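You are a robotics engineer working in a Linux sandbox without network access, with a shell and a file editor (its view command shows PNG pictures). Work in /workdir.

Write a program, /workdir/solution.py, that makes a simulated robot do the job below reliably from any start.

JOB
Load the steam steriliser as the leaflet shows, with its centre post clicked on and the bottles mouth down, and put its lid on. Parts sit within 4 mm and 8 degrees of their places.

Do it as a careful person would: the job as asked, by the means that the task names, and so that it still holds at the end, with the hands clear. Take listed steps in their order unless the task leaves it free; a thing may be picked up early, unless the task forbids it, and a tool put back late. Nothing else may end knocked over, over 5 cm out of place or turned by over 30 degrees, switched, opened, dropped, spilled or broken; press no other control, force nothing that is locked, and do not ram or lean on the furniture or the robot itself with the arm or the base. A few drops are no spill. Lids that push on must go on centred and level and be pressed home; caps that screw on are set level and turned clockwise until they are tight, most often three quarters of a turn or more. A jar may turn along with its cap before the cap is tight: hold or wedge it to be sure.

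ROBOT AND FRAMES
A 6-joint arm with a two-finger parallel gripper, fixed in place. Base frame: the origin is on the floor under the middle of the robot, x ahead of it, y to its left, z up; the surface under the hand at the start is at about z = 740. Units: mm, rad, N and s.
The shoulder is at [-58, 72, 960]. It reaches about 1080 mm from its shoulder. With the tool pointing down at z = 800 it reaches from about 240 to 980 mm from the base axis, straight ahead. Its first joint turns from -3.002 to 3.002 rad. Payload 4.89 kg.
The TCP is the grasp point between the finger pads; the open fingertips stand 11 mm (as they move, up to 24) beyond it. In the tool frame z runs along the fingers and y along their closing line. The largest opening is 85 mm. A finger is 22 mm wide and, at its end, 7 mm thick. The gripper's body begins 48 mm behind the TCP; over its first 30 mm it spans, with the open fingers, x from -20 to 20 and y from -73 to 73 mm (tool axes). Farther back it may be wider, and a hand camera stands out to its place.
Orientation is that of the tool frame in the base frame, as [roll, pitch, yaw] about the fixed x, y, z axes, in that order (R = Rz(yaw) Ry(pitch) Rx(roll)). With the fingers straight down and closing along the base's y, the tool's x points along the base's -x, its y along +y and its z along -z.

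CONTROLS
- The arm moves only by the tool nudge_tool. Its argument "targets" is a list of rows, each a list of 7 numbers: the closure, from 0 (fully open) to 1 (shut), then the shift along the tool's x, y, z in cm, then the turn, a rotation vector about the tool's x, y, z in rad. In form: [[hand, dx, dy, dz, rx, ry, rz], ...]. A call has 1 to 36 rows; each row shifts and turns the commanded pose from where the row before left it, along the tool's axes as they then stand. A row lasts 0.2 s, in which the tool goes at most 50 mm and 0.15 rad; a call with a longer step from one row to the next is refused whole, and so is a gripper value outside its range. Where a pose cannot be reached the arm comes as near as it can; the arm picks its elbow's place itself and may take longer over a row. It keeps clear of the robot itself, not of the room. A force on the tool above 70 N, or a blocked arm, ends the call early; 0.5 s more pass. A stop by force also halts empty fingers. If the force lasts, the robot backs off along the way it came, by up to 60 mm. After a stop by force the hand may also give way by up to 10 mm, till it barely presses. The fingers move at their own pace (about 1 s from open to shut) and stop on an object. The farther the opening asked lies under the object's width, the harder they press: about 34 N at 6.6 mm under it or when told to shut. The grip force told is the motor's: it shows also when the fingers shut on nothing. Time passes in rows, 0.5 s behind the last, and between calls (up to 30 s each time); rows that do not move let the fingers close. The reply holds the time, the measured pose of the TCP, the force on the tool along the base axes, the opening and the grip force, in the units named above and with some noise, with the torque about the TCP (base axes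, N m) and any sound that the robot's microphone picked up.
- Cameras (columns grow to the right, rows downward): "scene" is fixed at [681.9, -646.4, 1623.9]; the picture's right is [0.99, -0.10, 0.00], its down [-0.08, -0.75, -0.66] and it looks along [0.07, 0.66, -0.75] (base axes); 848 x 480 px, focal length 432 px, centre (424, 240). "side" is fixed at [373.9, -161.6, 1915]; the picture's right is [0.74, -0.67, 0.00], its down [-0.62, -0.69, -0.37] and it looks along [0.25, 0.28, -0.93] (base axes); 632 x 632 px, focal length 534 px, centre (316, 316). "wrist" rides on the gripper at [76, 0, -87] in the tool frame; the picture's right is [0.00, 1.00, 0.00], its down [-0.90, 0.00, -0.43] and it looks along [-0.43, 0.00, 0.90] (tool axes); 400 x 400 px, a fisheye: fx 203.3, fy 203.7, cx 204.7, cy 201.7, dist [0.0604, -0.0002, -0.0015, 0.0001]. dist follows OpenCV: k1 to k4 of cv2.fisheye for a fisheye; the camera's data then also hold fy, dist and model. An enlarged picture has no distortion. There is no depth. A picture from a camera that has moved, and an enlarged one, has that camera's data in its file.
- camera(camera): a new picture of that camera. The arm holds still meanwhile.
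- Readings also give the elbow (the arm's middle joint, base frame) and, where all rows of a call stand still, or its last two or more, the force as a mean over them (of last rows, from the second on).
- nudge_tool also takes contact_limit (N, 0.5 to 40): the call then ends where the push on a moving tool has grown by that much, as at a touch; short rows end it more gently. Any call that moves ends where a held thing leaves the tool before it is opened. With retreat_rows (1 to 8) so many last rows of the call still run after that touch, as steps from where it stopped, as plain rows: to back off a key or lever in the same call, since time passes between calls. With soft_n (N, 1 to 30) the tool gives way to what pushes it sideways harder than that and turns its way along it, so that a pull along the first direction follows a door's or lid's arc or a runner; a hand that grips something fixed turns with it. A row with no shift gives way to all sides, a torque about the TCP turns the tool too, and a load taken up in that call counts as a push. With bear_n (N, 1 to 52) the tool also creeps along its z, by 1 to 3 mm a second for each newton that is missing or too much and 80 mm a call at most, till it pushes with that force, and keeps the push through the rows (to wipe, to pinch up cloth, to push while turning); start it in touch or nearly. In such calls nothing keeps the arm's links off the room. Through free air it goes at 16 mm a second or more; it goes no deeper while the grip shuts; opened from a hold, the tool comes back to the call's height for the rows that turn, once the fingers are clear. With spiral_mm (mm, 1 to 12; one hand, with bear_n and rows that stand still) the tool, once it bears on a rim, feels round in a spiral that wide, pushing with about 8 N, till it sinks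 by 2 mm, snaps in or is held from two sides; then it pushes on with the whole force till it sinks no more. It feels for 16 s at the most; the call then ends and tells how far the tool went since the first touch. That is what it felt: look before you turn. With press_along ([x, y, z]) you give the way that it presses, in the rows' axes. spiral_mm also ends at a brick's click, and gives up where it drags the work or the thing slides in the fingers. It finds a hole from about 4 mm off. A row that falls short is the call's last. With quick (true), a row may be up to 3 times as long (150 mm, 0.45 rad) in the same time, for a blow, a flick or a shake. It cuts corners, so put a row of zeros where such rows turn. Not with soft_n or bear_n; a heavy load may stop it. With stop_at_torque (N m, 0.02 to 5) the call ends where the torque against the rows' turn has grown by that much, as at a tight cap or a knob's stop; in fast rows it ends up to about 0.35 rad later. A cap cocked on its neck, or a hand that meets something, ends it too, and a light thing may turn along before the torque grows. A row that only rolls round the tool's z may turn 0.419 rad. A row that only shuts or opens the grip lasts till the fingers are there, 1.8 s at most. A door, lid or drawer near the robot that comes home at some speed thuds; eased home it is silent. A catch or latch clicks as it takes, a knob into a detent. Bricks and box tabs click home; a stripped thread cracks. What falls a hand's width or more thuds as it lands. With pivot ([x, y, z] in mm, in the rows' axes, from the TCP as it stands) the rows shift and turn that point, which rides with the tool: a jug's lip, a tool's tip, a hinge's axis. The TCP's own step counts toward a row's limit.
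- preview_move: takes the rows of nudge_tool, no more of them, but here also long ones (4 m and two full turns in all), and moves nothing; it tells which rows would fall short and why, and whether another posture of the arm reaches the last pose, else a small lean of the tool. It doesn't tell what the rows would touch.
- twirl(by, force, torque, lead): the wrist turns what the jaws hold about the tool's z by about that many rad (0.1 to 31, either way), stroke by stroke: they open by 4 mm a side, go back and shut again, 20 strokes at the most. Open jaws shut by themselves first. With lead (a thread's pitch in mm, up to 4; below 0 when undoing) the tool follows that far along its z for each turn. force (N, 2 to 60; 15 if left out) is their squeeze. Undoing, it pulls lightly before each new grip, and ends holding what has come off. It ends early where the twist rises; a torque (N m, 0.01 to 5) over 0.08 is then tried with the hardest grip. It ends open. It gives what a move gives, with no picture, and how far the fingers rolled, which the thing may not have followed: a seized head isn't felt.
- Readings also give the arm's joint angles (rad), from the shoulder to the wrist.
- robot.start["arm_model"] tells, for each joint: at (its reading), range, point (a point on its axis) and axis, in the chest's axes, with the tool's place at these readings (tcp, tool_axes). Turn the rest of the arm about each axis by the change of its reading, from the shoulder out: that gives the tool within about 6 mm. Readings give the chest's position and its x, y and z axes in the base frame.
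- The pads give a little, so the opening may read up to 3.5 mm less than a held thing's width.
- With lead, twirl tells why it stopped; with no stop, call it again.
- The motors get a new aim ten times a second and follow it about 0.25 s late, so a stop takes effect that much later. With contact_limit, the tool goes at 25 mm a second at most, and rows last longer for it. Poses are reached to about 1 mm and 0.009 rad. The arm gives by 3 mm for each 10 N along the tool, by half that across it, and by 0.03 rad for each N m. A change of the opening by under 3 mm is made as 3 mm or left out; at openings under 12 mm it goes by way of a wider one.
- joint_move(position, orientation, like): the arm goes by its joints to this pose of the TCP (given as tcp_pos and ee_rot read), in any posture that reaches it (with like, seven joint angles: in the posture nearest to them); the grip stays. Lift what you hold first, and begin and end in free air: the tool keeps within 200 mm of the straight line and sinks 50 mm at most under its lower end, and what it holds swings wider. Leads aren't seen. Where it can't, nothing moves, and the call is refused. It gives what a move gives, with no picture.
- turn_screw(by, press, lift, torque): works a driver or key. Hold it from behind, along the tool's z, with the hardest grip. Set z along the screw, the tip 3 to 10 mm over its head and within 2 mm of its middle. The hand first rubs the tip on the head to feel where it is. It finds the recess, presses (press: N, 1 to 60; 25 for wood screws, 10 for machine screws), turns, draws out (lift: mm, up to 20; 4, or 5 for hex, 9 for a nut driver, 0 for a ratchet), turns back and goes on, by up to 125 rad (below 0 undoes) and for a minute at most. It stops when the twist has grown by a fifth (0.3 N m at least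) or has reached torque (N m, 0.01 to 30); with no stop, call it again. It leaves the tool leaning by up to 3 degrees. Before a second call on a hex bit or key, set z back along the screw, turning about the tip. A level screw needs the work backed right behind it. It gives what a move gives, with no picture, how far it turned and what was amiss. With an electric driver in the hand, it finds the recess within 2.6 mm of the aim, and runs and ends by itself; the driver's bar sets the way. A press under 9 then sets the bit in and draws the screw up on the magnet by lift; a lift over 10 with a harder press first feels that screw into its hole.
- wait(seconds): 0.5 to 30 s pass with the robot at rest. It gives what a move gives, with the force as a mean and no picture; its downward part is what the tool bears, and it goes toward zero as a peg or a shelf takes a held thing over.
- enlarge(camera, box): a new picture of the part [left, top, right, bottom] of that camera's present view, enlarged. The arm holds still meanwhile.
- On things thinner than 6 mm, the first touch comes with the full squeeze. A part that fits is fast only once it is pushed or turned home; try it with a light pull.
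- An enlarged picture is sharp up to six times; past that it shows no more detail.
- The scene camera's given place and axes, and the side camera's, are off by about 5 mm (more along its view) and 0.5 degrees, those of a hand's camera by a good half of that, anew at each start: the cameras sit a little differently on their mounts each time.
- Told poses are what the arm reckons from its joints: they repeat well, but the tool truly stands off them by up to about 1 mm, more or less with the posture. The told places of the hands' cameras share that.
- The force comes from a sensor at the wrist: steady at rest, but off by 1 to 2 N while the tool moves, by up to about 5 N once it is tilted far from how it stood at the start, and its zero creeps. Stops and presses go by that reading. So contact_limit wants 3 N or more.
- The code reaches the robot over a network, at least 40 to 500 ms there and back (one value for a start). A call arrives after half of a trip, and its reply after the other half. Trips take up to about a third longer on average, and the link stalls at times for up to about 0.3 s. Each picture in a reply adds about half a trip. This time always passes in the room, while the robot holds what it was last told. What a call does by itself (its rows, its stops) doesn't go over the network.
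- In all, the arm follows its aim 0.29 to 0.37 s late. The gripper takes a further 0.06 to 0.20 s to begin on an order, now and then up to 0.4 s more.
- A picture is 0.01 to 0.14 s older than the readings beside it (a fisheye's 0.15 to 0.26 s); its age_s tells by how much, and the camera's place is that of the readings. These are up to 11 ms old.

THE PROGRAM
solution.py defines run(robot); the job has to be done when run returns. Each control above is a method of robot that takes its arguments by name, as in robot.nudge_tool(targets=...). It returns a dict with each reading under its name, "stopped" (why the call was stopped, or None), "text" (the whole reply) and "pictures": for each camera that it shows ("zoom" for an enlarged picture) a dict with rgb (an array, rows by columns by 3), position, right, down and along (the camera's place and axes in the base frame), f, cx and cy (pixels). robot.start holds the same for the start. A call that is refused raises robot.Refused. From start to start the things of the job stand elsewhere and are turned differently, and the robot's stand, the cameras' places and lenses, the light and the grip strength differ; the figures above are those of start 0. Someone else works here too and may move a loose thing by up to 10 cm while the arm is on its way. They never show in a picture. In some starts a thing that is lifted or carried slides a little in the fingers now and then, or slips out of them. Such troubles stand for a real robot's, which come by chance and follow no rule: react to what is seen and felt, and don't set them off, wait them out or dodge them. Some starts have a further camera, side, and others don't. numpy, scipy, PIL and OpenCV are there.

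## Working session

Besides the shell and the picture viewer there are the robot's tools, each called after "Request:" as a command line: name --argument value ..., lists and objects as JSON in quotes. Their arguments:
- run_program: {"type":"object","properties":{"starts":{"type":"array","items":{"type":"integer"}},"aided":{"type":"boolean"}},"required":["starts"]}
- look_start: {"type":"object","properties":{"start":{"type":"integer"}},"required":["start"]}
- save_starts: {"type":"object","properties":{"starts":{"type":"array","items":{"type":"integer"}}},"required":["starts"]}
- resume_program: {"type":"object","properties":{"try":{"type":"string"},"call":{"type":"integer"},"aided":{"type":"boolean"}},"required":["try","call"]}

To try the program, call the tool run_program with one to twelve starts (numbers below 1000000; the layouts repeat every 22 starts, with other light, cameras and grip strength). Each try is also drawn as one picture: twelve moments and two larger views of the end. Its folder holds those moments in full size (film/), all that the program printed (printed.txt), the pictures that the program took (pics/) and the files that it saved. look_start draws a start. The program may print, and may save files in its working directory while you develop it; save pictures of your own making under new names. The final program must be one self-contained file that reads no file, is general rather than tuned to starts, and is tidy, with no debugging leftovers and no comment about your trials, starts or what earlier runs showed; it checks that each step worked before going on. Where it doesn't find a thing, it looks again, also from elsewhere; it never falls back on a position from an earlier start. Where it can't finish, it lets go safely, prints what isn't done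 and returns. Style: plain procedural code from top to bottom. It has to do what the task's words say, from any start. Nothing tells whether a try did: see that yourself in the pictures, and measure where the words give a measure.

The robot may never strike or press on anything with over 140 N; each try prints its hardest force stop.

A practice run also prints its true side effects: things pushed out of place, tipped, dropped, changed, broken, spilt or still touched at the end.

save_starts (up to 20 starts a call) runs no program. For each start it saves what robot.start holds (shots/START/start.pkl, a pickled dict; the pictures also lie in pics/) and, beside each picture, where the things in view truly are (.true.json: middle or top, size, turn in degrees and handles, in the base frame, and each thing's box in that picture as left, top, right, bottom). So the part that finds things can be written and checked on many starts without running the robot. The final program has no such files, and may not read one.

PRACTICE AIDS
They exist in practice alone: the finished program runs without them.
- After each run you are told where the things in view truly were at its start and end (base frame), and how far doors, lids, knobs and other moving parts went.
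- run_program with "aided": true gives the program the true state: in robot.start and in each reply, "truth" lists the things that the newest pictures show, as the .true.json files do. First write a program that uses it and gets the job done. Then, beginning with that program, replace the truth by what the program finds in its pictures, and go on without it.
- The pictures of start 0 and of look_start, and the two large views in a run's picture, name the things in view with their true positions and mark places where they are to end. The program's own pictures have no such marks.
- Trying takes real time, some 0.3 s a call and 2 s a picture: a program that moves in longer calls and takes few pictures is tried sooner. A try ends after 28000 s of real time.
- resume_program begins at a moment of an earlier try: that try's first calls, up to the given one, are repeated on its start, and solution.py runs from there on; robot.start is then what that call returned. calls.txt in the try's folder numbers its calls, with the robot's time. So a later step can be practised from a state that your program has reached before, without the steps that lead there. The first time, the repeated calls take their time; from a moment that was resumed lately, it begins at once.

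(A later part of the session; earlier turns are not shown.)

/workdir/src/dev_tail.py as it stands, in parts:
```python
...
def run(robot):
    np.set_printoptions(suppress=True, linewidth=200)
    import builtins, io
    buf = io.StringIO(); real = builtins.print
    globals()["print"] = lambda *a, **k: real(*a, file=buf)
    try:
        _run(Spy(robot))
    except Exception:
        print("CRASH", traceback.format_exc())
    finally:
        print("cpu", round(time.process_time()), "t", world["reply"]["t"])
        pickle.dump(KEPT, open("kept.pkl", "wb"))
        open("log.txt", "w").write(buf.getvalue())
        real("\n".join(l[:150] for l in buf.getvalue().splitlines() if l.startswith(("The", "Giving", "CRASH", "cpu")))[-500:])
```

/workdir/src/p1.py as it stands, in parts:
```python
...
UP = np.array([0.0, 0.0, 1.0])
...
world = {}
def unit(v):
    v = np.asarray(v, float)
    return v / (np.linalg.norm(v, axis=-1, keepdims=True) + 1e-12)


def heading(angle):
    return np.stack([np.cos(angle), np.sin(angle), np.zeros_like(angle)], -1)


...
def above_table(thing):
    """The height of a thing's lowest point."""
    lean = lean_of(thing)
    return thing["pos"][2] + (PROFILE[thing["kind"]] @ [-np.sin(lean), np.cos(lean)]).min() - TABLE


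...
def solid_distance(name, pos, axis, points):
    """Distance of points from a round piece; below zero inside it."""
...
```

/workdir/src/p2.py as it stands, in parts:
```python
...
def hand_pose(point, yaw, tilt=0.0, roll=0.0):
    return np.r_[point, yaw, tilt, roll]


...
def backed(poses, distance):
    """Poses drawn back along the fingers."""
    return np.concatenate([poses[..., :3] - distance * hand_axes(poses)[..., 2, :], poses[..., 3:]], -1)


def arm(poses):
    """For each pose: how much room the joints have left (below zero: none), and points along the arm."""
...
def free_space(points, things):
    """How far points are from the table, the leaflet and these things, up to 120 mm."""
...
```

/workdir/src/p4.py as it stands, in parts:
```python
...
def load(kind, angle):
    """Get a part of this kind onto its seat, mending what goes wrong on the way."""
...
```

View /workdir/runs/022_start1000/film.png

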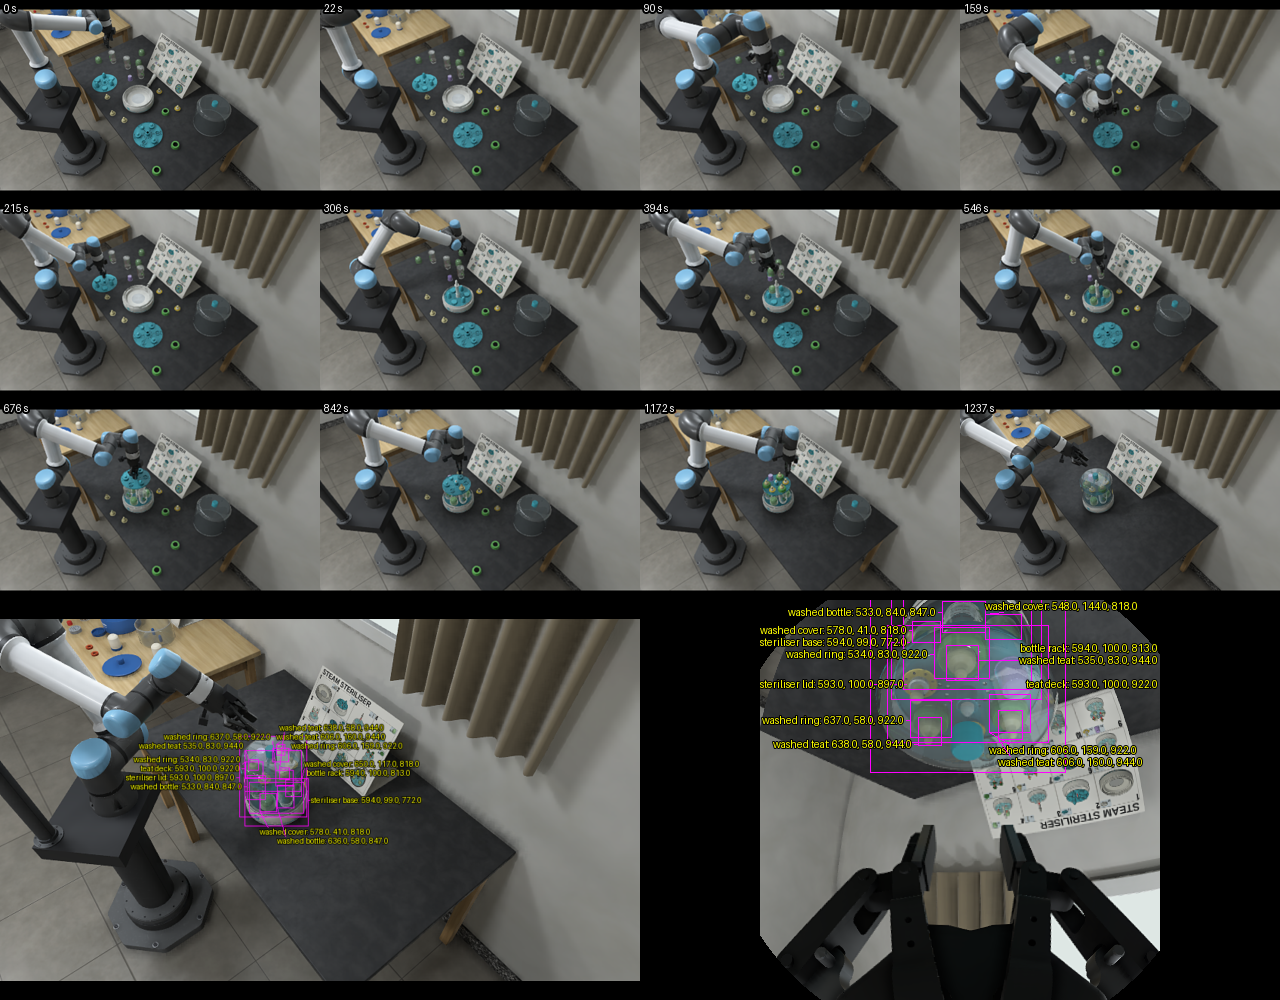

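```bash
cd /workdir; ls runs/022_start1001 runs/022_start1001/film; ls runs/022_start1001/pics | wc -l; ls runs/022_start1001/pics | tail -8; cat runs/022_start1001/printed.txt | cut -c1-200; head -c 1500 runs/022_start1001/calls.txt
```

```text
runs/022_start1001:
calls.txt
film
film.png
pics
printed.txt
solution.py

runs/022_start1001/film:
00_0s.png
01_42s.png
02_111s.png
03_139s.png
04_202s.png
05_285s.png
06_397s.png
07_549s.png
08_759s.png
09_889s.png
10_1038s.png
11_1156s.png
192
429_zoom.json
429_zoom.png
434_zoom.json
434_zoom.png
438_zoom.json
438_zoom.png
459_zoom.json
459_zoom.png
the fingers didn't get hold of the ring; trying again
The steriliser is loaded and its lid is on.
1 0.1 s camera
2 6.7 s nudge_tool
3 6.9 s enlarge
4 11.5 s nudge_tool
5 11.7 s enlarge
6 16.4 s nudge_tool
7 16.5 s enlarge
8 20.0 s nudge_tool
9 20.1 s enlarge
10 24.6 s nudge_tool
11 24.7 s enlarge
12 29.2 s nudge_tool
13 29.3 s enlarge
14 33.6 s nudge_tool
15 33.8 s enlarge
16 37.2 s nudge_tool
17 37.4 s enlarge
18 41.9 s nudge_tool
19 42.0 s enlarge
20 46.5 s nudge_tool
21 46.7 s enlarge
22 51.1 s nudge_tool
23 51.3 s enlarge
24 55.8 s nudge_tool
25 56.0 s enlarge
26 83.0 s nudge_tool
27 83.1 s enlarge
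28 88.3 s nudge_tool
29 88.4 s enlarge
30 95.9 s nudge_tool
31 96.0 s enlarge
32 104.5 s nudge_tool
33 111.1 s nudge_tool
34 111.2 s enlarge
35 117.2 s nudge_tool
36 117.3 s enlarge
37 124.0 s nudge_tool
38 124.2 s enlarge
39 130.8 s nudge_tool
40 131.0 s enlarge
41 136.4 s nudge_tool
42 136.5 s enlarge
43 139.3 s nudge_tool
44 145.2 s nudge_tool
45 145.4 s enlarge
46 147.2 s nudge_tool
47 151.8 s nudge_tool
48 153.2 s nudge_tool
49 155.5 s nudge_tool
50 157.7 s nudge_tool
51 163.5 s nudge_tool
52 165.0 s nudge_tool
53 168.2 s nudge_tool
54 170.2 s nudge_tool
55 173.2 s nudge_tool
56 173.4 s enlarge
57 175.9 s nudge_tool
58 182.1 s nudge_tool
59 182.2 s enlarge
60 183.9 s nudge_tool
61 188.5 s nudge_tool
62 189.9 s nudge_tool
63 192.1 s nudge_tool
64 194.3 s nudge_tool
65 202.1 s nudge_tool
66 202.3 s enlarge
67 203.9 s nudge_tool
68 207.6 s nudge_tool
69 209.0 s nudge_tool
70 210.6 s nudge_tool
71 212.2 s nudge_tool
72 213.8 s nudge_tool
73 215.4 s nudge_tool
74 216.8 s nu
```

```bash
cd /workdir; cat mont.py | head -30; cat runs/022_start1001/pics/459_zoom.json | head -c 700; echo; awk '$4=="enlarge"{printf "%s(%s) ", $1,$2}' runs/022_start1001/calls.txt; echo; ls runs/022_start1001/pics/*.png | sed 's/.*\///' | tr '\n' ' '
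```

```text
import sys, cv2, numpy as np
def mont(files, out, cols=3, size=None):
    ims=[cv2.imread(f) if isinstance(f,str) else f for f in files]
    if size: ims=[cv2.resize(i,(size,int(size*i.shape[0]/i.shape[1])),interpolation=cv2.INTER_AREA if size<i.shape[1] else cv2.INTER_CUBIC) for i in ims]
    h=max(i.shape[0] for i in ims); w=max(i.shape[1] for i in ims)
    rows=(len(ims)+cols-1)//cols
    M=np.zeros((rows*h,cols*w,3),np.uint8)
    for k,i in enumerate(ims):
        M[k//cols*h:k//cols*h+i.shape[0],k%cols*w:k%cols*w+i.shape[1]]=i
    cv2.imwrite(out,M)
if __name__=="__main__":
    mont(sys.argv[4:],sys.argv[1],int(sys.argv[2]),int(sys.argv[3]) or None)
{"position": [516.6, 75.6, 1038.2], "right": [-0.159, 0.9872, -0.0025], "down": [0.2244, 0.0385, 0.9738], "along": [0.9614, 0.1542, -0.2277], "f": 978.5, "cx": 206.0, "cy": 236.1, "age_s": 0.175}
3(6.9) 5(11.7) 7(16.5) 9(20.1) 11(24.7) 13(29.3) 15(33.8) 17(37.4) 19(42.0) 21(46.7) 23(51.3) 25(56.0) 27(83.1) 29(88.4) 31(96.0) 34(111.2) 36(117.3) 38(124.2) 40(131.0) 42(136.5) 45(145.4) 56(173.4) 59(182.2) 66(202.3) 79(232.4) 87(260.1) 92(269.8) 96(284.7) 98(292.1) 101(304.9) 105(318.7) 112(337.7) 117(347.2) 120(356.6) 122(364.0) 125(377.0) 128(386.9) 136(410.4) 141(420.4) 144(429.9) 152(453.3) 157(465.1) 160(472.9) 168(495.9) 173(507.7) 176(514.7) 184(537.1) 189(549.1) 192(556.5) 204(589.1) 207(596.1) 214(615.2) 219(624.7) 222(631.8) 224(639.2) 227(652.0) 230(663.7) 237(682.6) 242(691.9) 245(698.9) 247(706.3) 250(719.5) 254(733.5) 261(752.2) 266(761.7) 269(768.8) 271(775.6) 274(787.3) 277(798.7) 285(821.9) 290(834.3) 293(841.6) 301(860.4) 303(867.8) 306(880.4) 309(888.8) 316(908.5) 321(920.8) 324(930.2) 331(950.4) 336(962.7) 339(973.5) 347(997.5) 352(1007.6) 355(1015.7) 362(1034.0) 367(1043.5) 370(1052.9) 378(1077.0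) 383(1086.9) 386(1095.6) 407(1152.9) 
000_scene.png 000_side.png 000_wrist.png 001_scene.png 004_zoom.png 006_zoom.png 009_zoom.png 011_zoom.png 014_zoom.png 016_zoom.png 019_zoom.png 021_zoom.png 024_zoom.png 026_zoom.png 029_zoom.png 031_zoom.png 034_zoom.png 037_zoom.png 040_zoom.png 045_zoom.png 048_zoom.png 051_zoom.png 054_zoom.png 056_zoom.png 060_zoom.png 074_zoom.png 078_zoom.png 087_zoom.png 102_zoom.png 112_zoom.png 118_zoom.png 123_zoom.png 125_zoom.png 129_zoom.png 134_zoom.png 142_zoom.png 147_zoom.png 151_zoom.png 153_zoom.png 157_zoom.png 160_zoom.png 169_zoom.png 175_zoom.png 178_zoom.png 187_zoom.png 192_zoom.png 196_zoom.png 205_zoom.png 210_zoom.png 213_zoom.png 222_zoom.png 228_zoom.png 231_zoom.png 244_zoom.png 247_zoom.png 255_zoom.png 260_zoom.png 263_zoom.png 265_zoom.png 269_zoom.png 272_zoom.png 280_zoom.png 285_zoom.png 288_zoom.png 290_zoom.png 294_zoom.png 298_zoom.png 305_zoom.png 311_zoom.png 314_zoom.png 316_zoom.png 319_zoom.png 323_zoom.png 331_zoom.png 336_zoom.png 340_zoom.png 348_zoom.png 350_zoom.png 353_zoom.png 357_zoom.png 364_zoom.png 369_zoom.png 372_zoom.png 380_zoom.png 385_zoom.png 388_zoom.png 397_zoom.png 402_zoom.png 405_zoom.png 412_zoom.png 418_zoom.png 421_zoom.png 429_zoom.png 434_zoom.png 438_zoom.png 459_zoom.png 
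```

```bash
cd /workdir; sed -n 293,302p runs/022_start1001/calls.txt; P=runs/022_start1001/pics; python3 mont.py tmp/m.png 4 360 $P/336_zoom.png $P/340_zoom.png $P/348_zoom.png $P/350_zoom.png $P/353_zoom.png $P/357_zoom.png $P/364_zoom.png $P/369_zoom.png $P/412_zoom.png $P/418_zoom.png $P/434_zoom.png $P/459_zoom.png; cat $P/340_zoom.json; cat $P/357_zoom.json
```

```text
293 841.6 s enlarge
294 843.3 s nudge_tool
295 847.9 s nudge_tool
296 849.7 s nudge_tool
297 852.1 s nudge_tool
298 853.5 s nudge_tool
299 855.7 s nudge_tool
300 860.2 s nudge_tool
301 860.4 s enlarge
302 867.6 s nudge_tool
{"position": [674.2, 259.0, 913.9], "right": [-0.3888, 0.9214, 0.0026], "down": [0.8321, 0.35, 0.4302], "along": [0.3955, 0.1694, -0.9027], "f": 688.9, "cx": 204.2, "cy": 206.1, "age_s": 0.181}{"position": [696.5, 348.9, 913.9], "right": [0.7907, 0.6122, -0.0012], "down": [0.5529, -0.7135, 0.4304], "along": [0.2625, -0.341, -0.9027], "f": 695.5, "cx": 202.3, "cy": 206.1, "age_s": 0.177}
```

View /workdir/tmp/m.png

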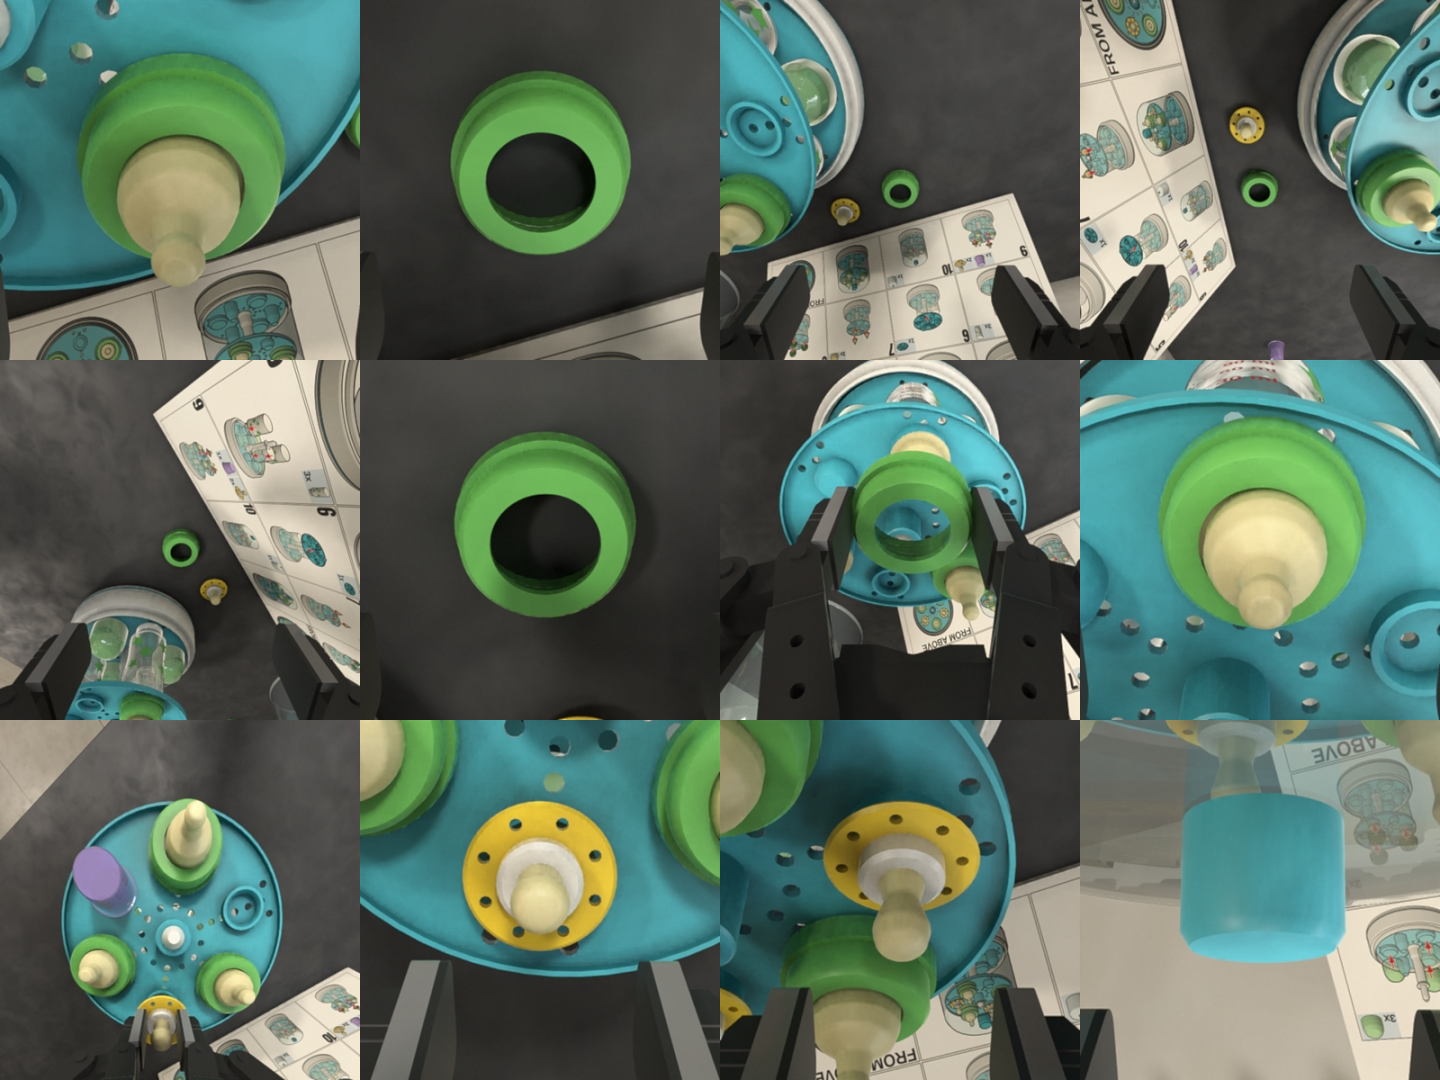

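```bash
cd /workdir; cp solution.py tmp/final_v1.py; cat > solution.py <<'EOF'
def run(robot):
    print(robot.start["text"])
    print(robot.wait(seconds=1)["text"])
EOF
```

```text
(no output)
```

Request:
resume_program --try "022_start1001" --call 297

```text
start 1001: the program ran to its end; ended at 854 s after 1 calls; force stops 0; side effects: none; picture: runs/023_start1001/film.png
truly, at the start (base frame, mm): steriliser base middle [692.0, 103.0, 772.0], turned -45.0 degrees; bottle rack middle [450.0, 210.0, 763.0], turned -141.0 degrees; teat deck middle [788.0, -139.0, 756.0], turned -54.0 degrees; steriliser lid middle [1111.0, -15.0, 845.0], turned 92.0 degrees; washed bottle middle [517.0, 356.0, 793.0], turned 134.0 degrees; washed cover middle [298.0, 430.0, 764.0], turned -76.0 degrees; washed teat middle [575.0, -117.0, 758.0], turned -127.0 degrees; washed ring middle [860.0, -361.0, 750.0], turned -157.0 degrees; washed bottle middle [635.0, 502.0, 793.0], turned 145.0 degrees; washed cover middle [247.0, 257.0, 764.0], turned 15.0 degrees; washed teat middle [554.0, 20.0, 758.0], turned 82.0 degrees; washed ring middle [970.0, -208.0, 750.0], turned 112.0 degrees; washed bottle middle [469.0, 493.0, 793.0], turned -123.0 degrees; washed cover middle [609.0, 274.0, 764.0], turned 169.0 degrees; washed teat middle [615.0, -32.0, 758.0], turned -65.0 degrees; washed ring middle [745.0, 288.0, 750.0], turned 27.0 degrees
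truly, at the end (base frame, mm): steriliser base middle [692.0, 103.0, 772.0], turned -45.0 degrees; bottle rack middle [692.0, 105.0, 813.0], turned -145.0 degrees; teat deck middle [692.0, 105.0, 922.0], turned -28.0 degrees; steriliser lid middle [1111.0, -15.0, 845.0], turned 92.0 degrees; washed bottle middle [725.0, 55.0, 847.0], turned 87.0 degrees; washed cover middle [755.0, 110.0, 818.0], turned 57.0 degrees; washed teat middle [631.0, 103.0, 944.0], turned -104.0 degrees; washed ring middle [720.0, 159.0, 922.0], turned -115.0 degrees; washed bottle middle [630.0, 100.0, 847.0], turned 114.0 degrees; washed cover middle [666.0, 50.0, 818.0], turned 131.0 degrees; washed teat middle [721.0, 159.0, 944.0], turned 87.0 degrees; washed ring middle [970.0, -208.0, 750.0], turned 112.0 degrees; washed bottle middle [718.0, 160.0, 847.0], turned -159.0 degrees; washed cover middle [658.0, 155.0, 818.0], turned 89.0 degrees; washed teat middle [725.0, 54.0, 944.0], turned -73.0 degrees; washed ring middle [745.0, 288.0, 750.0], turned 27.0 degrees
t: 852.1
tcp_pos: [743.3, 288.6, 822.7]
ee_rot: [3.135, -0.003, -2.742]
force: [-1.2, -0.6, -0.7]
mean force: [-1.14, -0.67, -0.59]
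moment: [0.09, -0.15, 0.02]
finger_gap: 65.5
finger_force: 0.1
joint angles: [0.216, 0.764, 0.0, 1.346, 2.105, 1.564, -0.183]
elbow: [346.0, 70.0, 1266.9]
joints allow a turn about the tool's z of: [3.142, -2.793]
the forearm leant on something, up to 21 N
chest position: [0.0, -0.0, 960.0]
chest axes: [[1.0, 0.0, 0.0], [0.0, 1.0, 0.0], [0.0, 0.0, 1.0]]
t: 853.7
tcp_pos: [743.3, 288.6, 822.7]
ee_rot: [3.135, -0.003, -2.742]
force: [-1.1, -0.7, -0.7]
mean force: [-1.13, -0.58, -0.78]
moment: [0.1, -0.15, 0.01]
finger_gap: 65.5
finger_force: 0.0
joint angles: [0.216, 0.764, 0.0, 1.346, 2.105, 1.564, -0.183]
elbow: [346.0, 70.0, 1266.9]
chest position: [0.0, -0.0, 960.0]
chest axes: [[1.0, 0.0, 0.0], [0.0, 1.0, 0.0], [0.0, 0.0, 1.0]]
```

```bash
cd /workdir; cp tmp/final_v1.py solution.py
```

```text
(no output)
```

```bash
cd /workdir; cat > solution.py <<'EOF'
import numpy as np
def run(robot):
    r=robot.nudge_tool(targets=[[0.24,0,0,1.0,0,0,0]]*3+[[0.24,0,0,0,0,0,0]]*3)
    print(r["tcp_pos"],r["force"])
    for i in range(18):
        r=robot.nudge_tool(targets=[[0.24,0,0,0.2,0,0,0]]+[[0.24,0,0,0,0,0,0]]*3)
        ex=[l for l in r["text"].splitlines() if "leant" in l or "stop" in l]
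        print(r["tcp_pos"],r["force"],ex)
        if ex: break
    print(r["text"])
    robot.camera(camera="scene")
    for cam in ("scene","side"):
        try:
            p=robot.camera(camera=cam)["pictures"][cam]
        except robot.Refused: continue
        d=np.array([692,130,980])-p["position"]
        u=p["cx"]+p["f"]*(d@p["right"])/(d@p["along"]); v=p["cy"]+p["f"]*(d@p["down"])/(d@p["along"])
        robot.enlarge(camera=cam,box=[int(u-70),int(v-70),int(u+70),int(v+70)])
EOF
```

```text
(no output)
```

Request:
resume_program --try "022_start1001" --call 297

```text
start 1001: the program ran to its end; ended at 879 s after 21 calls; force stops 0; side effects: st teat1 is still touched; picture: runs/024_start1001/film.png
truly, at the start (base frame, mm): steriliser base middle [692.0, 103.0, 772.0], turned -45.0 degrees; bottle rack middle [450.0, 210.0, 763.0], turned -141.0 degrees; teat deck middle [788.0, -139.0, 756.0], turned -54.0 degrees; steriliser lid middle [1111.0, -15.0, 845.0], turned 92.0 degrees; washed bottle middle [517.0, 356.0, 793.0], turned 134.0 degrees; washed cover middle [298.0, 430.0, 764.0], turned -76.0 degrees; washed teat middle [575.0, -117.0, 758.0], turned -127.0 degrees; washed ring middle [860.0, -361.0, 750.0], turned -157.0 degrees; washed bottle middle [635.0, 502.0, 793.0], turned 145.0 degrees; washed cover middle [247.0, 257.0, 764.0], turned 15.0 degrees; washed teat middle [554.0, 20.0, 758.0], turned 82.0 degrees; washed ring middle [970.0, -208.0, 750.0], turned 112.0 degrees; washed bottle middle [469.0, 493.0, 793.0], turned -123.0 degrees; washed cover middle [609.0, 274.0, 764.0], turned 169.0 degrees; washed teat middle [615.0, -32.0, 758.0], turned -65.0 degrees; washed ring middle [745.0, 288.0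, 750.0], turned 27.0 degrees
truly, at the end (base frame, mm): steriliser base middle [692.0, 103.0, 772.0], turned -45.0 degrees; bottle rack middle [692.0, 105.0, 813.0], turned -145.0 degrees; teat deck middle [692.0, 105.0, 923.0], turned -29.0 degrees; steriliser lid middle [1111.0, -15.0, 845.0], turned 92.0 degrees; washed bottle middle [725.0, 55.0, 847.0], turned 87.0 degrees; washed cover middle [755.0, 110.0, 818.0], turned 57.0 degrees; washed teat middle [632.0, 106.0, 946.0], turned -107.0 degrees; washed ring middle [722.0, 158.0, 920.0], turned -118.0 degrees; washed bottle middle [630.0, 100.0, 847.0], turned 114.0 degrees; washed cover middle [666.0, 50.0, 818.0], turned 131.0 degrees; washed teat middle [724.0, 159.0, 942.0], turned 85.0 degrees; washed ring middle [970.0, -208.0, 750.0], turned 112.0 degrees; washed bottle middle [718.0, 160.0, 847.0], turned -159.0 degrees; washed cover middle [658.0, 155.0, 818.0], turned 89.0 degrees; washed teat middle [724.0, 54.0, 945.0], turned -74.0 degrees; washed ring middle [745.0, 288.0, 750.0], turned 27.0 degrees
[743.7, 288.6, 793.0] [-1.1, -0.8, 0.4]
[743.6, 288.4, 791.2] [-0.7, -0.7, 0.4] []
[743.7, 288.4, 789.1] [-1.0, -1.2, 0.4] []
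[743.6, 288.3, 787.2] [-1.0, -0.6, 0.5] []
[743.5, 288.5, 785.1] [-1.2, -0.4, 0.3] []
[743.8, 288.6, 783.2] [-0.8, -0.8, 0.3] []
[743.7, 288.5, 781.3] [-0.9, -0.5, 0.7] []
[743.6, 288.6, 778.5] [-0.8, -0.7, 0.3] []
[743.5, 288.5, 776.5] [-0.7, -0.6, 0.8] []
[743.6, 288.6, 774.5] [-1.3, -0.5, 0.3] []
[743.8, 288.7, 772.5] [-0.4, 0.0, 0.7] []
[743.5, 288.6, 770.5] [-0.7, -0.4, 0.2] []
[742.9, 288.7, 768.5] [-0.4, -0.5, 0.1] []
[742.7, 288.3, 766.7] [-0.7, -0.2, 0.0] []
[742.9, 288.6, 764.5] [-1.0, -0.6, 0.1] []
[742.8, 288.8, 762.4] [-0.7, -0.3, -0.3] ['the forearm leant on something, up to 4 N']
t: 878.0
tcp_pos: [742.8, 288.8, 762.4]
ee_rot: [3.135, -0.003, -2.742]
force: [-0.7, -0.3, -0.3]
mean force: [-0.76, -0.35, -0.18]
moment: [0.06, -0.08, 0.03]
finger_gap: 65.5
finger_force: 0.0
joint angles: [0.216, 0.845, 0.0, 1.374, 2.215, 1.564, -0.183]
elbow: [369.0, 75.1, 1242.1]
joints allow a turn about the tool's z of: [3.142, -2.793]
the forearm leant on something, up to 4 N
chest position: [-0.1, -0.0, 960.0]
chest axes: [[1.0, 0.0, 0.0001], [0.0, 1.0, 0.0], [-0.0001, 0.0, 1.0]]
```

```bash
cd /workdir; cp tmp/final_v1.py solution.py; ls runs/024_start1001/pics
```

```text
363_scene.json
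363_scene.png
364_scene.json
364_scene.png
365_zoom.json
365_zoom.png
366_side.json
366_side.png
367_zoom.json
367_zoom.png
```

```bash
cd /workdir; P=runs/024_start1001/pics; python3 mont.py tmp/m.png 2 600 $P/365_zoom.png $P/367_zoom.png; cat > tmp/a.py <<'EOF'
import sys; sys.path.insert(0,'/workdir')
from solution import *
np.set_printoptions(suppress=True,precision=1)
yaw=0.216+0.183
for z in (770.5,762.4,757.5):
    pose=hand_pose([743.6,288.6,z],yaw)[None]
    room,pts=arm(pose)
    print(pts[0])
    print(solid_distance('teat',np.array([721,159,926.]),UP,pts[0])-52)
    print(solid_distance('post',np.array([692,105,794.]),UP,pts[0])-52)
EOF
python3 tmp/a.py; python3 - <<'EOF'
import pickle,glob
f=sorted(glob.glob('/workdir/shots/*/start.pkl'))[0]
s=pickle.load(open(f,'rb')); print(f); print(s['arm_model'])
EOF
```

```text
[[ 743.6  288.6 1012.5]
 [ 646.   267.  1012.5]
 [ 660.4  201.6 1012.5]
 [ 674.9  136.2 1012.5]
 [ 613.4  122.5 1059.1]
 [ 551.9  108.9 1105.8]
 [ 490.3   95.3 1152.4]]
[ 84.9  84.9  34.7  17.7  94.8 172.8 251.1]
[144.2 123.6  64.6  19.   82.2 155.8 231.9]
[[ 743.6  288.6 1004.4]
 [ 646.   267.  1004.4]
 [ 660.4  201.6 1004.4]
 [ 674.9  136.2 1004.4]
 [ 614.   122.7 1051.9]
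 [ 553.2  109.2 1099.4]
 [ 492.3   95.7 1146.9]]
[ 81.9  81.9  30.1  12.   89.6 167.8 246.1]
[141.4 120.5  60.4  11.8  76.  150.2 226.7]
[[ 743.6  288.6  999.5]
 [ 646.   267.   999.5]
 [ 660.4  201.6  999.5]
 [ 674.9  136.2  999.5]
 [ 614.4  122.8 1047.5]
 [ 553.9  109.4 1095.6]
 [ 493.4   96.  1143.6]]
[ 80.3  80.2  27.6   8.8  86.6 164.8 243.1]
[139.8 118.7  58.1   7.6  72.3 146.8 223.5]
/workdir/shots/0/start.pkl
{'at': [1.02294, -0.17209, 0.0, 1.98828, 1.81532, 1.57167, 1.02294], 'range': [[-2.96706, 2.96706], [-1.65806, 1.95477], [0.0, 0.0], [0.03491, 2.86234], [-1.15192, 4.76475], [-2.96706, 2.96706], [-3.05433, 3.05433]], 'point': [[60.0, 0.0, 0.0], [-57.8, 71.9, 0.0], [-57.8, 71.9, 0.0], [16.1, -58.5, 418.7], [214.1, 266.1, 323.5], [105.7, 332.3, 323.5], [157.8, 417.5, 223.4]], 'axis': [[0.0, 0.0, 1.0], [-0.8537, 0.5208, 0.0], [0.0, 0.0, 0.0], [-0.8537, 0.5208, 0.0], [0.8537, -0.5208, 0.0], [-0.5208, -0.8537, 0.0009], [0.0003, -0.0013, -1.0]], 'slides': [False, False, False, False, False, False, False], 'tcp': [157.9, 417.3, 81.4], 'tool_axes': [[-1.0, 0.0, -0.0003], [0.0, 1.0, -0.0013], [0.0003, -0.0013, -1.0]]}
```

View /workdir/tmp/m.png

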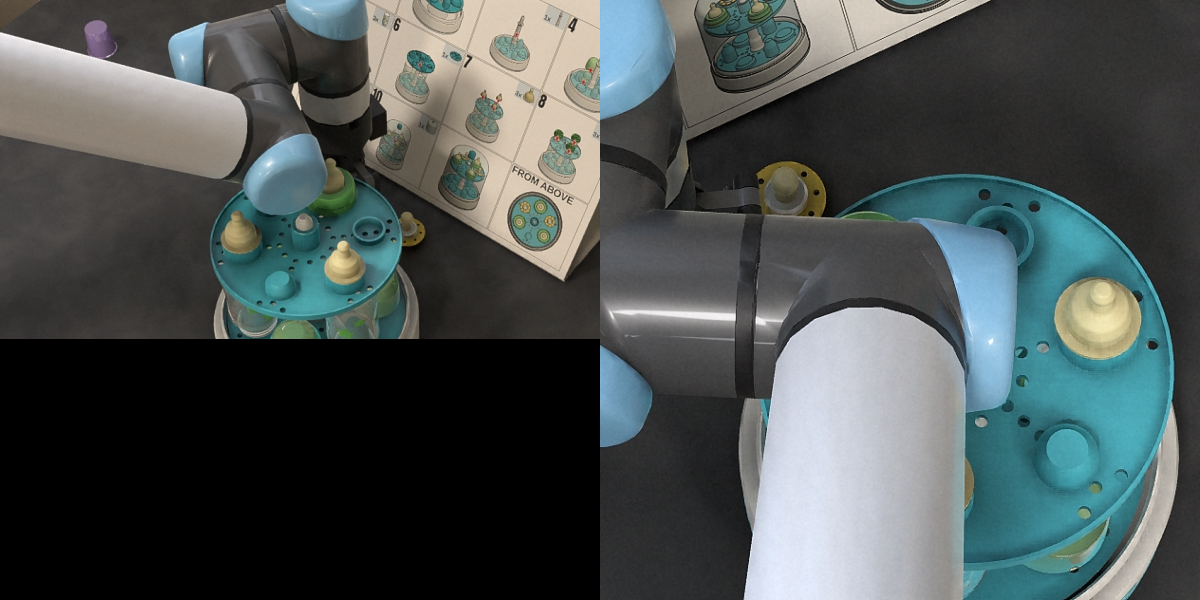

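```bash
cd /workdir; grep -l "leant" runs/*/log.txt | wc -l; ls runs/*/log.txt | wc -l; grep -H "leant" runs/*/log.txt | cut -c1-170 | head -30; cat t28.py | head -60
```

```text
2
64
runs/017_start20/log.txt:  NOTE 679.6 the forearm leant on something, up to 10 N
runs/017_start20/log.txt:  NOTE 683.0 the forearm leant on something, up to 5 N
runs/021_start11/log.txt:  NOTE 1221.4 the forearm leant on something, up to 28 N
runs/021_start11/log.txt:  NOTE 1223.2 the forearm leant on something, up to 28 N
runs/021_start11/log.txt:  NOTE 1225.4 the forearm leant on something, up to 27 N
runs/021_start11/log.txt:  NOTE 1268.6 the forearm leant on something, up to 9 N
runs/021_start11/log.txt:  NOTE 1270.0 the forearm leant on something, up to 15 N
runs/021_start11/log.txt:  NOTE 1271.4 the forearm leant on something, up to 17 N
runs/021_start11/log.txt:  NOTE 1273.8 the forearm leant on something, up to 17 N
runs/021_start11/log.txt:  NOTE 1276.0 the forearm leant on something, up to 9 N
# offline planning for fallen parts near a loaded steriliser
import sys,glob,time,collections; args=sys.argv[1:]; sys.argv=['x']
exec(open('kv.py').read().split("if __name__")[0])
W=pickle.load(open('tmp/w13.pkl','rb')); world.update(W,held=None,reply={'finger_gap':85},failures=[])
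base=[t for t in W['things'] if 'placed' in t or t['kind']=='lid']
world['spots']+= [p+50*h for p in world['spots'][2:] for h in heading(np.arange(6)*np.pi/3)]
rng=np.random.default_rng(0)
for kind in args:
  for lean in RESTS[kind]:
    C=collections.Counter(); t0=time.time()
    things0=[t for t in base if kind not in('post','cover','bottle') or t['kind'] in ('base','rack','lid')+(('post','cover') if kind=='bottle' else ('post',) if kind=='cover' else ())]
    for i in range(12):
        while True:
            t=resting(kind,W['centre']+rng.uniform(125,200 if i<8 else 400)*heading(rng.uniform(0,6.3)),leaning(np.radians(lean),rng.uniform(0,6.3)))
            pts=surface_points(t); pts=pts[solid_distance(kind,t['pos'],t['axis'],pts)<1]
            if free_space(pts+UP*3,things0).min()>0 and middle_of(t)[0]>250: break
        seq=''
        for step in range(5):
            world['things']=things0+[t]
            cost,grip=best_grip(t,None)
            if grip is None:
                p=any_pinch(t)
                if p is None: seq+='X(%d,%d)'%(level_distance(middle_of(t),W['centre']),leaflet_distance(middle_of(t)[None])[0]); break
                seq+='p'; t=resting(kind,roomy_spots(spread(t),things0)[0][0],leaning(np.radians(lean),rng.uniform(0,6.3))); continue
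            pose=grip_pose(t,*grip); held=as_held(t,pose[:3],hand_axes(pose)); c,rp=best_rest(held,things0)
            t=in_room(held,rp[:3],hand_axes(rp))
            if lean_of(t)<1.5 or kind=='post': seq+='U%d'%(10*round(np.degrees(lean_of(t))/10)); break
            seq+='l'; t={**t,**resting(kind,middle_of(t),t['axis'])}
        C[seq]+=1
    print(kind,lean,dict(C),'%.0fs'%(time.time()-t0),flush=True)
```

```bash
cd /workdir; grep -n -B8 -A6 "leant" runs/017_start20/log.txt | cut -c1-170; echo; grep -n -B5 -A2 "leant" runs/021_start11/log.txt | cut -c1-170 | head -60
```

```text
103-  sight teat [-0.2  0.5  0. ] 0.99 1.0
104-  placed teat 6.1 [0.3 1.  0. ]
105-  truth-err teat [ 0.2  1.  -0.1] [38.0, 38.0, 36.0]
106-   refit teat [-0.4  1.8  0. ] 0.6 1.0
107-   refit teat [-0.3 -0.3 -0.8] 1.0 1.0
108-teat 330 direct 0.3 [0.63 0.   0.   0.  ] 661.2
109-  sight teat [ 0.7 -0.3  0. ] 0.99 1.0
110-  truth-err teat [-0.6  0.3 -0.1] [38.0, 38.0, 36.0]
111:  NOTE 679.6 the forearm leant on something, up to 10 N
112:  NOTE 683.0 the forearm leant on something, up to 5 N
113-  gripped teat True 23.7 6.5 [-0.1  0.4 -0.1]
114-  carrier (array([0.6, 0.1, 0. ]), np.float64(-0.018), 22)
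115-  short [-0.25  0.03  6.9  -0.    0.    0.  ]
116-  sight teat [-0.4  0.3  0. ] 1.0 1.0
117-  placed teat 6.9 [-0.6  0.4  0. ]
118-  truth-err teat [-0.4  0.1 -0.1] [38.0, 38.0, 36.0]

209-  placed ring -1.6 [-0.9 -0.4  0. ]
210-  truth-err ring [ 0.3 -0.3 -0.5] [53.0, 53.0, 20.0]
211-ring 210 direct 0.6 [0.4 0.  0.  0. ] 1207.4
212-  sight ring [0.4 0.3 0. ] 1.0 1.0
213-  truth-err ring [ 0.7 -0.6  0. ] [53.0, 53.0, 20.0]
214:  NOTE 1221.4 the forearm leant on something, up to 28 N
215-  gripped ring False 66.5 0.0 [2.6 0.3 5.9]
216:  NOTE 1223.2 the forearm leant on something, up to 28 N
217:  NOTE 1225.4 the forearm leant on something, up to 27 N
218-miss [-1.243 -0.31  -6.493  0.007 -0.009  0.002]
219-the fingers didn't get hold of the ring; trying again
220-   refit ring [-0.  -0.8  0. ] 0.96 1.0
221-   refit soother [ 0.3 -0.2  0. ] 0.96 1.0
222-ring 210 direct 0.7 [-0.91  0.    0.    0.  ] 1253.8
223-  sight ring [0.5 0.4 0. ] 1.0 1.0
224-  truth-err ring [ 1.2 -1.   0. ] [53.0, 53.0, 20.0]
225:  NOTE 1268.6 the forearm leant on something, up to 9 N
226:  NOTE 1270.0 the forearm leant on something, up to 15 N
227-miss [1.58  0.314 2.507 0.007 0.002 0.005]
228:  NOTE 1271.4 the forearm leant on something, up to 17 N
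229:  NOTE 1273.8 the forearm leant on something, up to 17 N
230-  gripped ring True 52.0 42.4 [-0.7 -0.5  0.2]
231:  NOTE 1276.0 the forearm leant on something, up to 9 N
232-miss [-1.42  -0.686 -2.893 -0.002 -0.002 -0.002]
233-  carrier (array([0.8, 1.6, 0. ]), np.float64(-0.181), 11)
```

```bash
cd /workdir; cat > tmp/a.py <<'EOF'
import sys,glob,pickle,re; sys.path.insert(0,'/workdir')
from solution import *
np.set_printoptions(suppress=True,precision=0,linewidth=200)
rows=[]
for f in sorted(glob.glob('runs/*/kept.pkl')):
    if int(f[5:8])<15: continue
    K=pickle.load(open(f,'rb')); log=open(f.replace('kept.pkl','log.txt')).read()
    lt=[float(x) for x in re.findall(r'NOTE ([\d.]+) .*leant',log)]
    for k in K:
        if k['tag']!='sight' or not k['thing'] or k['held']: continue
        th=k['thing']
        if above_table(th)>3 or th['kind']=='base': continue
        pos,ax=k['tool']; yaw=np.arctan2(-ax[1,0],ax[1,1]); tilt=np.arctan2(ax[2]@heading(yaw),-ax[0]@heading(yaw))
        pose=backed(hand_pose(pos,yaw,tilt,np.arcsin(ax[1,2])),-65)
        _,P=arm(pose[None]); P=P[0]
        fore=unit(P[3]-P[4]); side=unit(P[1]-P[3]); nrm=np.cross(fore,side)
        world['leaflet']=k['leaflet']
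        d=free_space(P,k['things'])
        if d.min()<75:
            i=d.argmin(); e=1e-1
            g=-unit([(free_space(P[i:i+1]+e*v,k['things'])-d[i])[0] for v in np.eye(3)])
            rows.append((d.min(),f[5:-9],k['t'],th['kind'],d,i,d[i]*np.array([g@fore,g@side,g@nrm]),any(0<t-k['t']<12 for t in lt)))
for r in sorted(rows,key=lambda r:r[0])[:40]: print('%.0f'%r[0],*r[1:])
EOF
python3 tmp/a.py
```

```text
52 019_start4 1133.1 cup [120.  90.  52.  74.  88. 118. 120.] 2 [ 15.  -7. -50.] False
56 019_start5 584.5 cover [120.  85.  56.  84. 120. 120. 120.] 2 [ 39.   0. -40.] False
58 021_start11 1214.9 ring [120. 119.  77.  58.  93. 120. 120.] 3 [ 56.  11. -11.] True
58 021_start11 1262.0 ring [120. 120.  77.  58.  94. 120. 120.] 3 [ 56.  12. -12.] True
59 017_start20 924.2 soother [119.  76.  59.  70.  83. 120. 120.] 2 [ 22.  10. -54.] False
60 021_start7 1443.2 ring [120.  60.  70. 109.  97. 110. 120.] 1 [-13. -20. -55.] False
61 017_start7 969.4 ring [120.  61.  67. 109. 102. 111. 120.] 1 [-14. -24. -54.] False
63 017_start21 776.8 ring [120.  63.  79. 104. 104. 120. 120.] 1 [-12. -14. -60.] False
64 021_start7 1487.4 cup [120.  96.  64.  65.  98. 120. 120.] 2 [-10.  -7. -63.] False
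64 019_start4 1082.1 cup [120. 102.  64.  79.  95.  98. 120.] 2 [-18. -14. -60.] False
65 017_start20 673.5 teat [120. 120.  86.  65. 120. 120. 120.] 3 [ 63.   7. -12.] True
65 017_start13 788.5 ring [120.  65. 111. 120. 120. 120. 120.] 1 [-17.  28. -56.] False
65 018_start4 2272.5 cup [120.  91.  65.  92. 102. 120. 120.] 2 [  5.   0. -65.] False
66 017_start8 1008.1 ring [120.  71.  66. 107.  92. 120. 120.] 2 [ -2.  24. -61.] False
66 021_start9 2138.2 soother [120. 101.  66.  80.  91. 114. 120.] 2 [-24. -16. -59.] False
66 019_start6 1641.6 cup [120. 116.  78.  66. 106. 120. 120.] 3 [ 45. -19. -45.] False
66 021_start1 3005.8 ring [120.  66.  76. 106. 115. 120. 120.] 1 [-10. -20. -62.] False
67 017_start15 1009.4 cup [120. 120.  80.  67. 107. 120. 120.] 3 [ 40. -20. -50.] False
67 017_start8 1053.6 cup [120. 120. 111.  67.  96. 120. 120.] 3 [  4. -26. -62.] False
68 017_start20 855.4 cup [120. 120.  97.  68.  85. 120. 120.] 3 [ 57. -22. -32.] False
69 020_start8 1452.4 ring [120.  88.  69.  76.  99. 120. 120.] 2 [-10. -22. -64.] False
69 018_start4 2424.1 soother [120.  69. 109. 120. 120. 120. 120.] 1 [ -4.  22. -65.] False
69 017_start7 1015.3 cup [120. 119.  74.  69.  93. 120. 120.] 3 [ 47. -38. -34.] False
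70 019_start4 1171.0 soother [120.  70. 111. 120. 120. 120. 120.] 1 [-13.  24. -64.] False
70 019_start6 1494.8 ring [120.  80.  70.  77. 103. 120. 120.] 2 [  2.  19. -67.] False
70 018_start3 1414.4 cup [120. 120. 100.  70. 108. 120. 120.] 3 [  5. -38. -59.] False
71 019_start13 1313.5 ring [120.  71. 116. 120. 120. 120. 120.] 1 [-22.  31. -59.] False
71 019_start10 1233.1 ring [120.  71. 102. 120. 120. 120. 120.] 1 [-18.   8. -68.] False
71 018_start3 1286.0 ring [120.  88.  71.  97. 102. 120. 120.] 2 [-30.   1. -64.] False
71 017_start17 1059.8 soother [120.  82.  71.  92. 115. 120. 120.] 2 [ 23.  16. -65.] False
71 021_start1 3229.6 cup [120. 120. 120.  71. 120. 120. 120.] 3 [ 46. -47. -26.] False
72 018_start13 3694.4 soother [120.  83.  72.  82.  92. 120. 120.] 2 [  2.  17. -70.] False
72 018_start4 2311.1 soother [120.  72. 110. 120. 120. 120. 120.] 1 [-14.  20. -68.] False
72 019_start6 1311.4 teat [120. 120. 119.  72. 120. 120. 120.] 3 [ 58. -43.  -3.] False
72 019_start6 1431.8 ring [120.  80.  72.  78. 102. 120. 120.] 2 [ -0.  21. -69.] False
72 018_start13 3591.2 cup [120. 120. 100.  72.  84. 120. 120.] 3 [ 43. -56. -14.] False
73 019_start2 1121.7 ring [120.  73.  99. 120. 120. 120. 120.] 1 [-31.   1. -66.] False
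73 018_start13 3286.4 ring [120.  73. 110. 120. 120. 120. 120.] 1 [-30.  19. -63.] False
73 018_start13 3520.1 cup [120. 120. 120.  73. 120. 120. 120.] 3 [ 61. -38. -15.] False
73 021_start11 1516.2 soother [120.  96.  73.  82. 115. 120. 120.] 2 [ 18.   1. -71.] False
```

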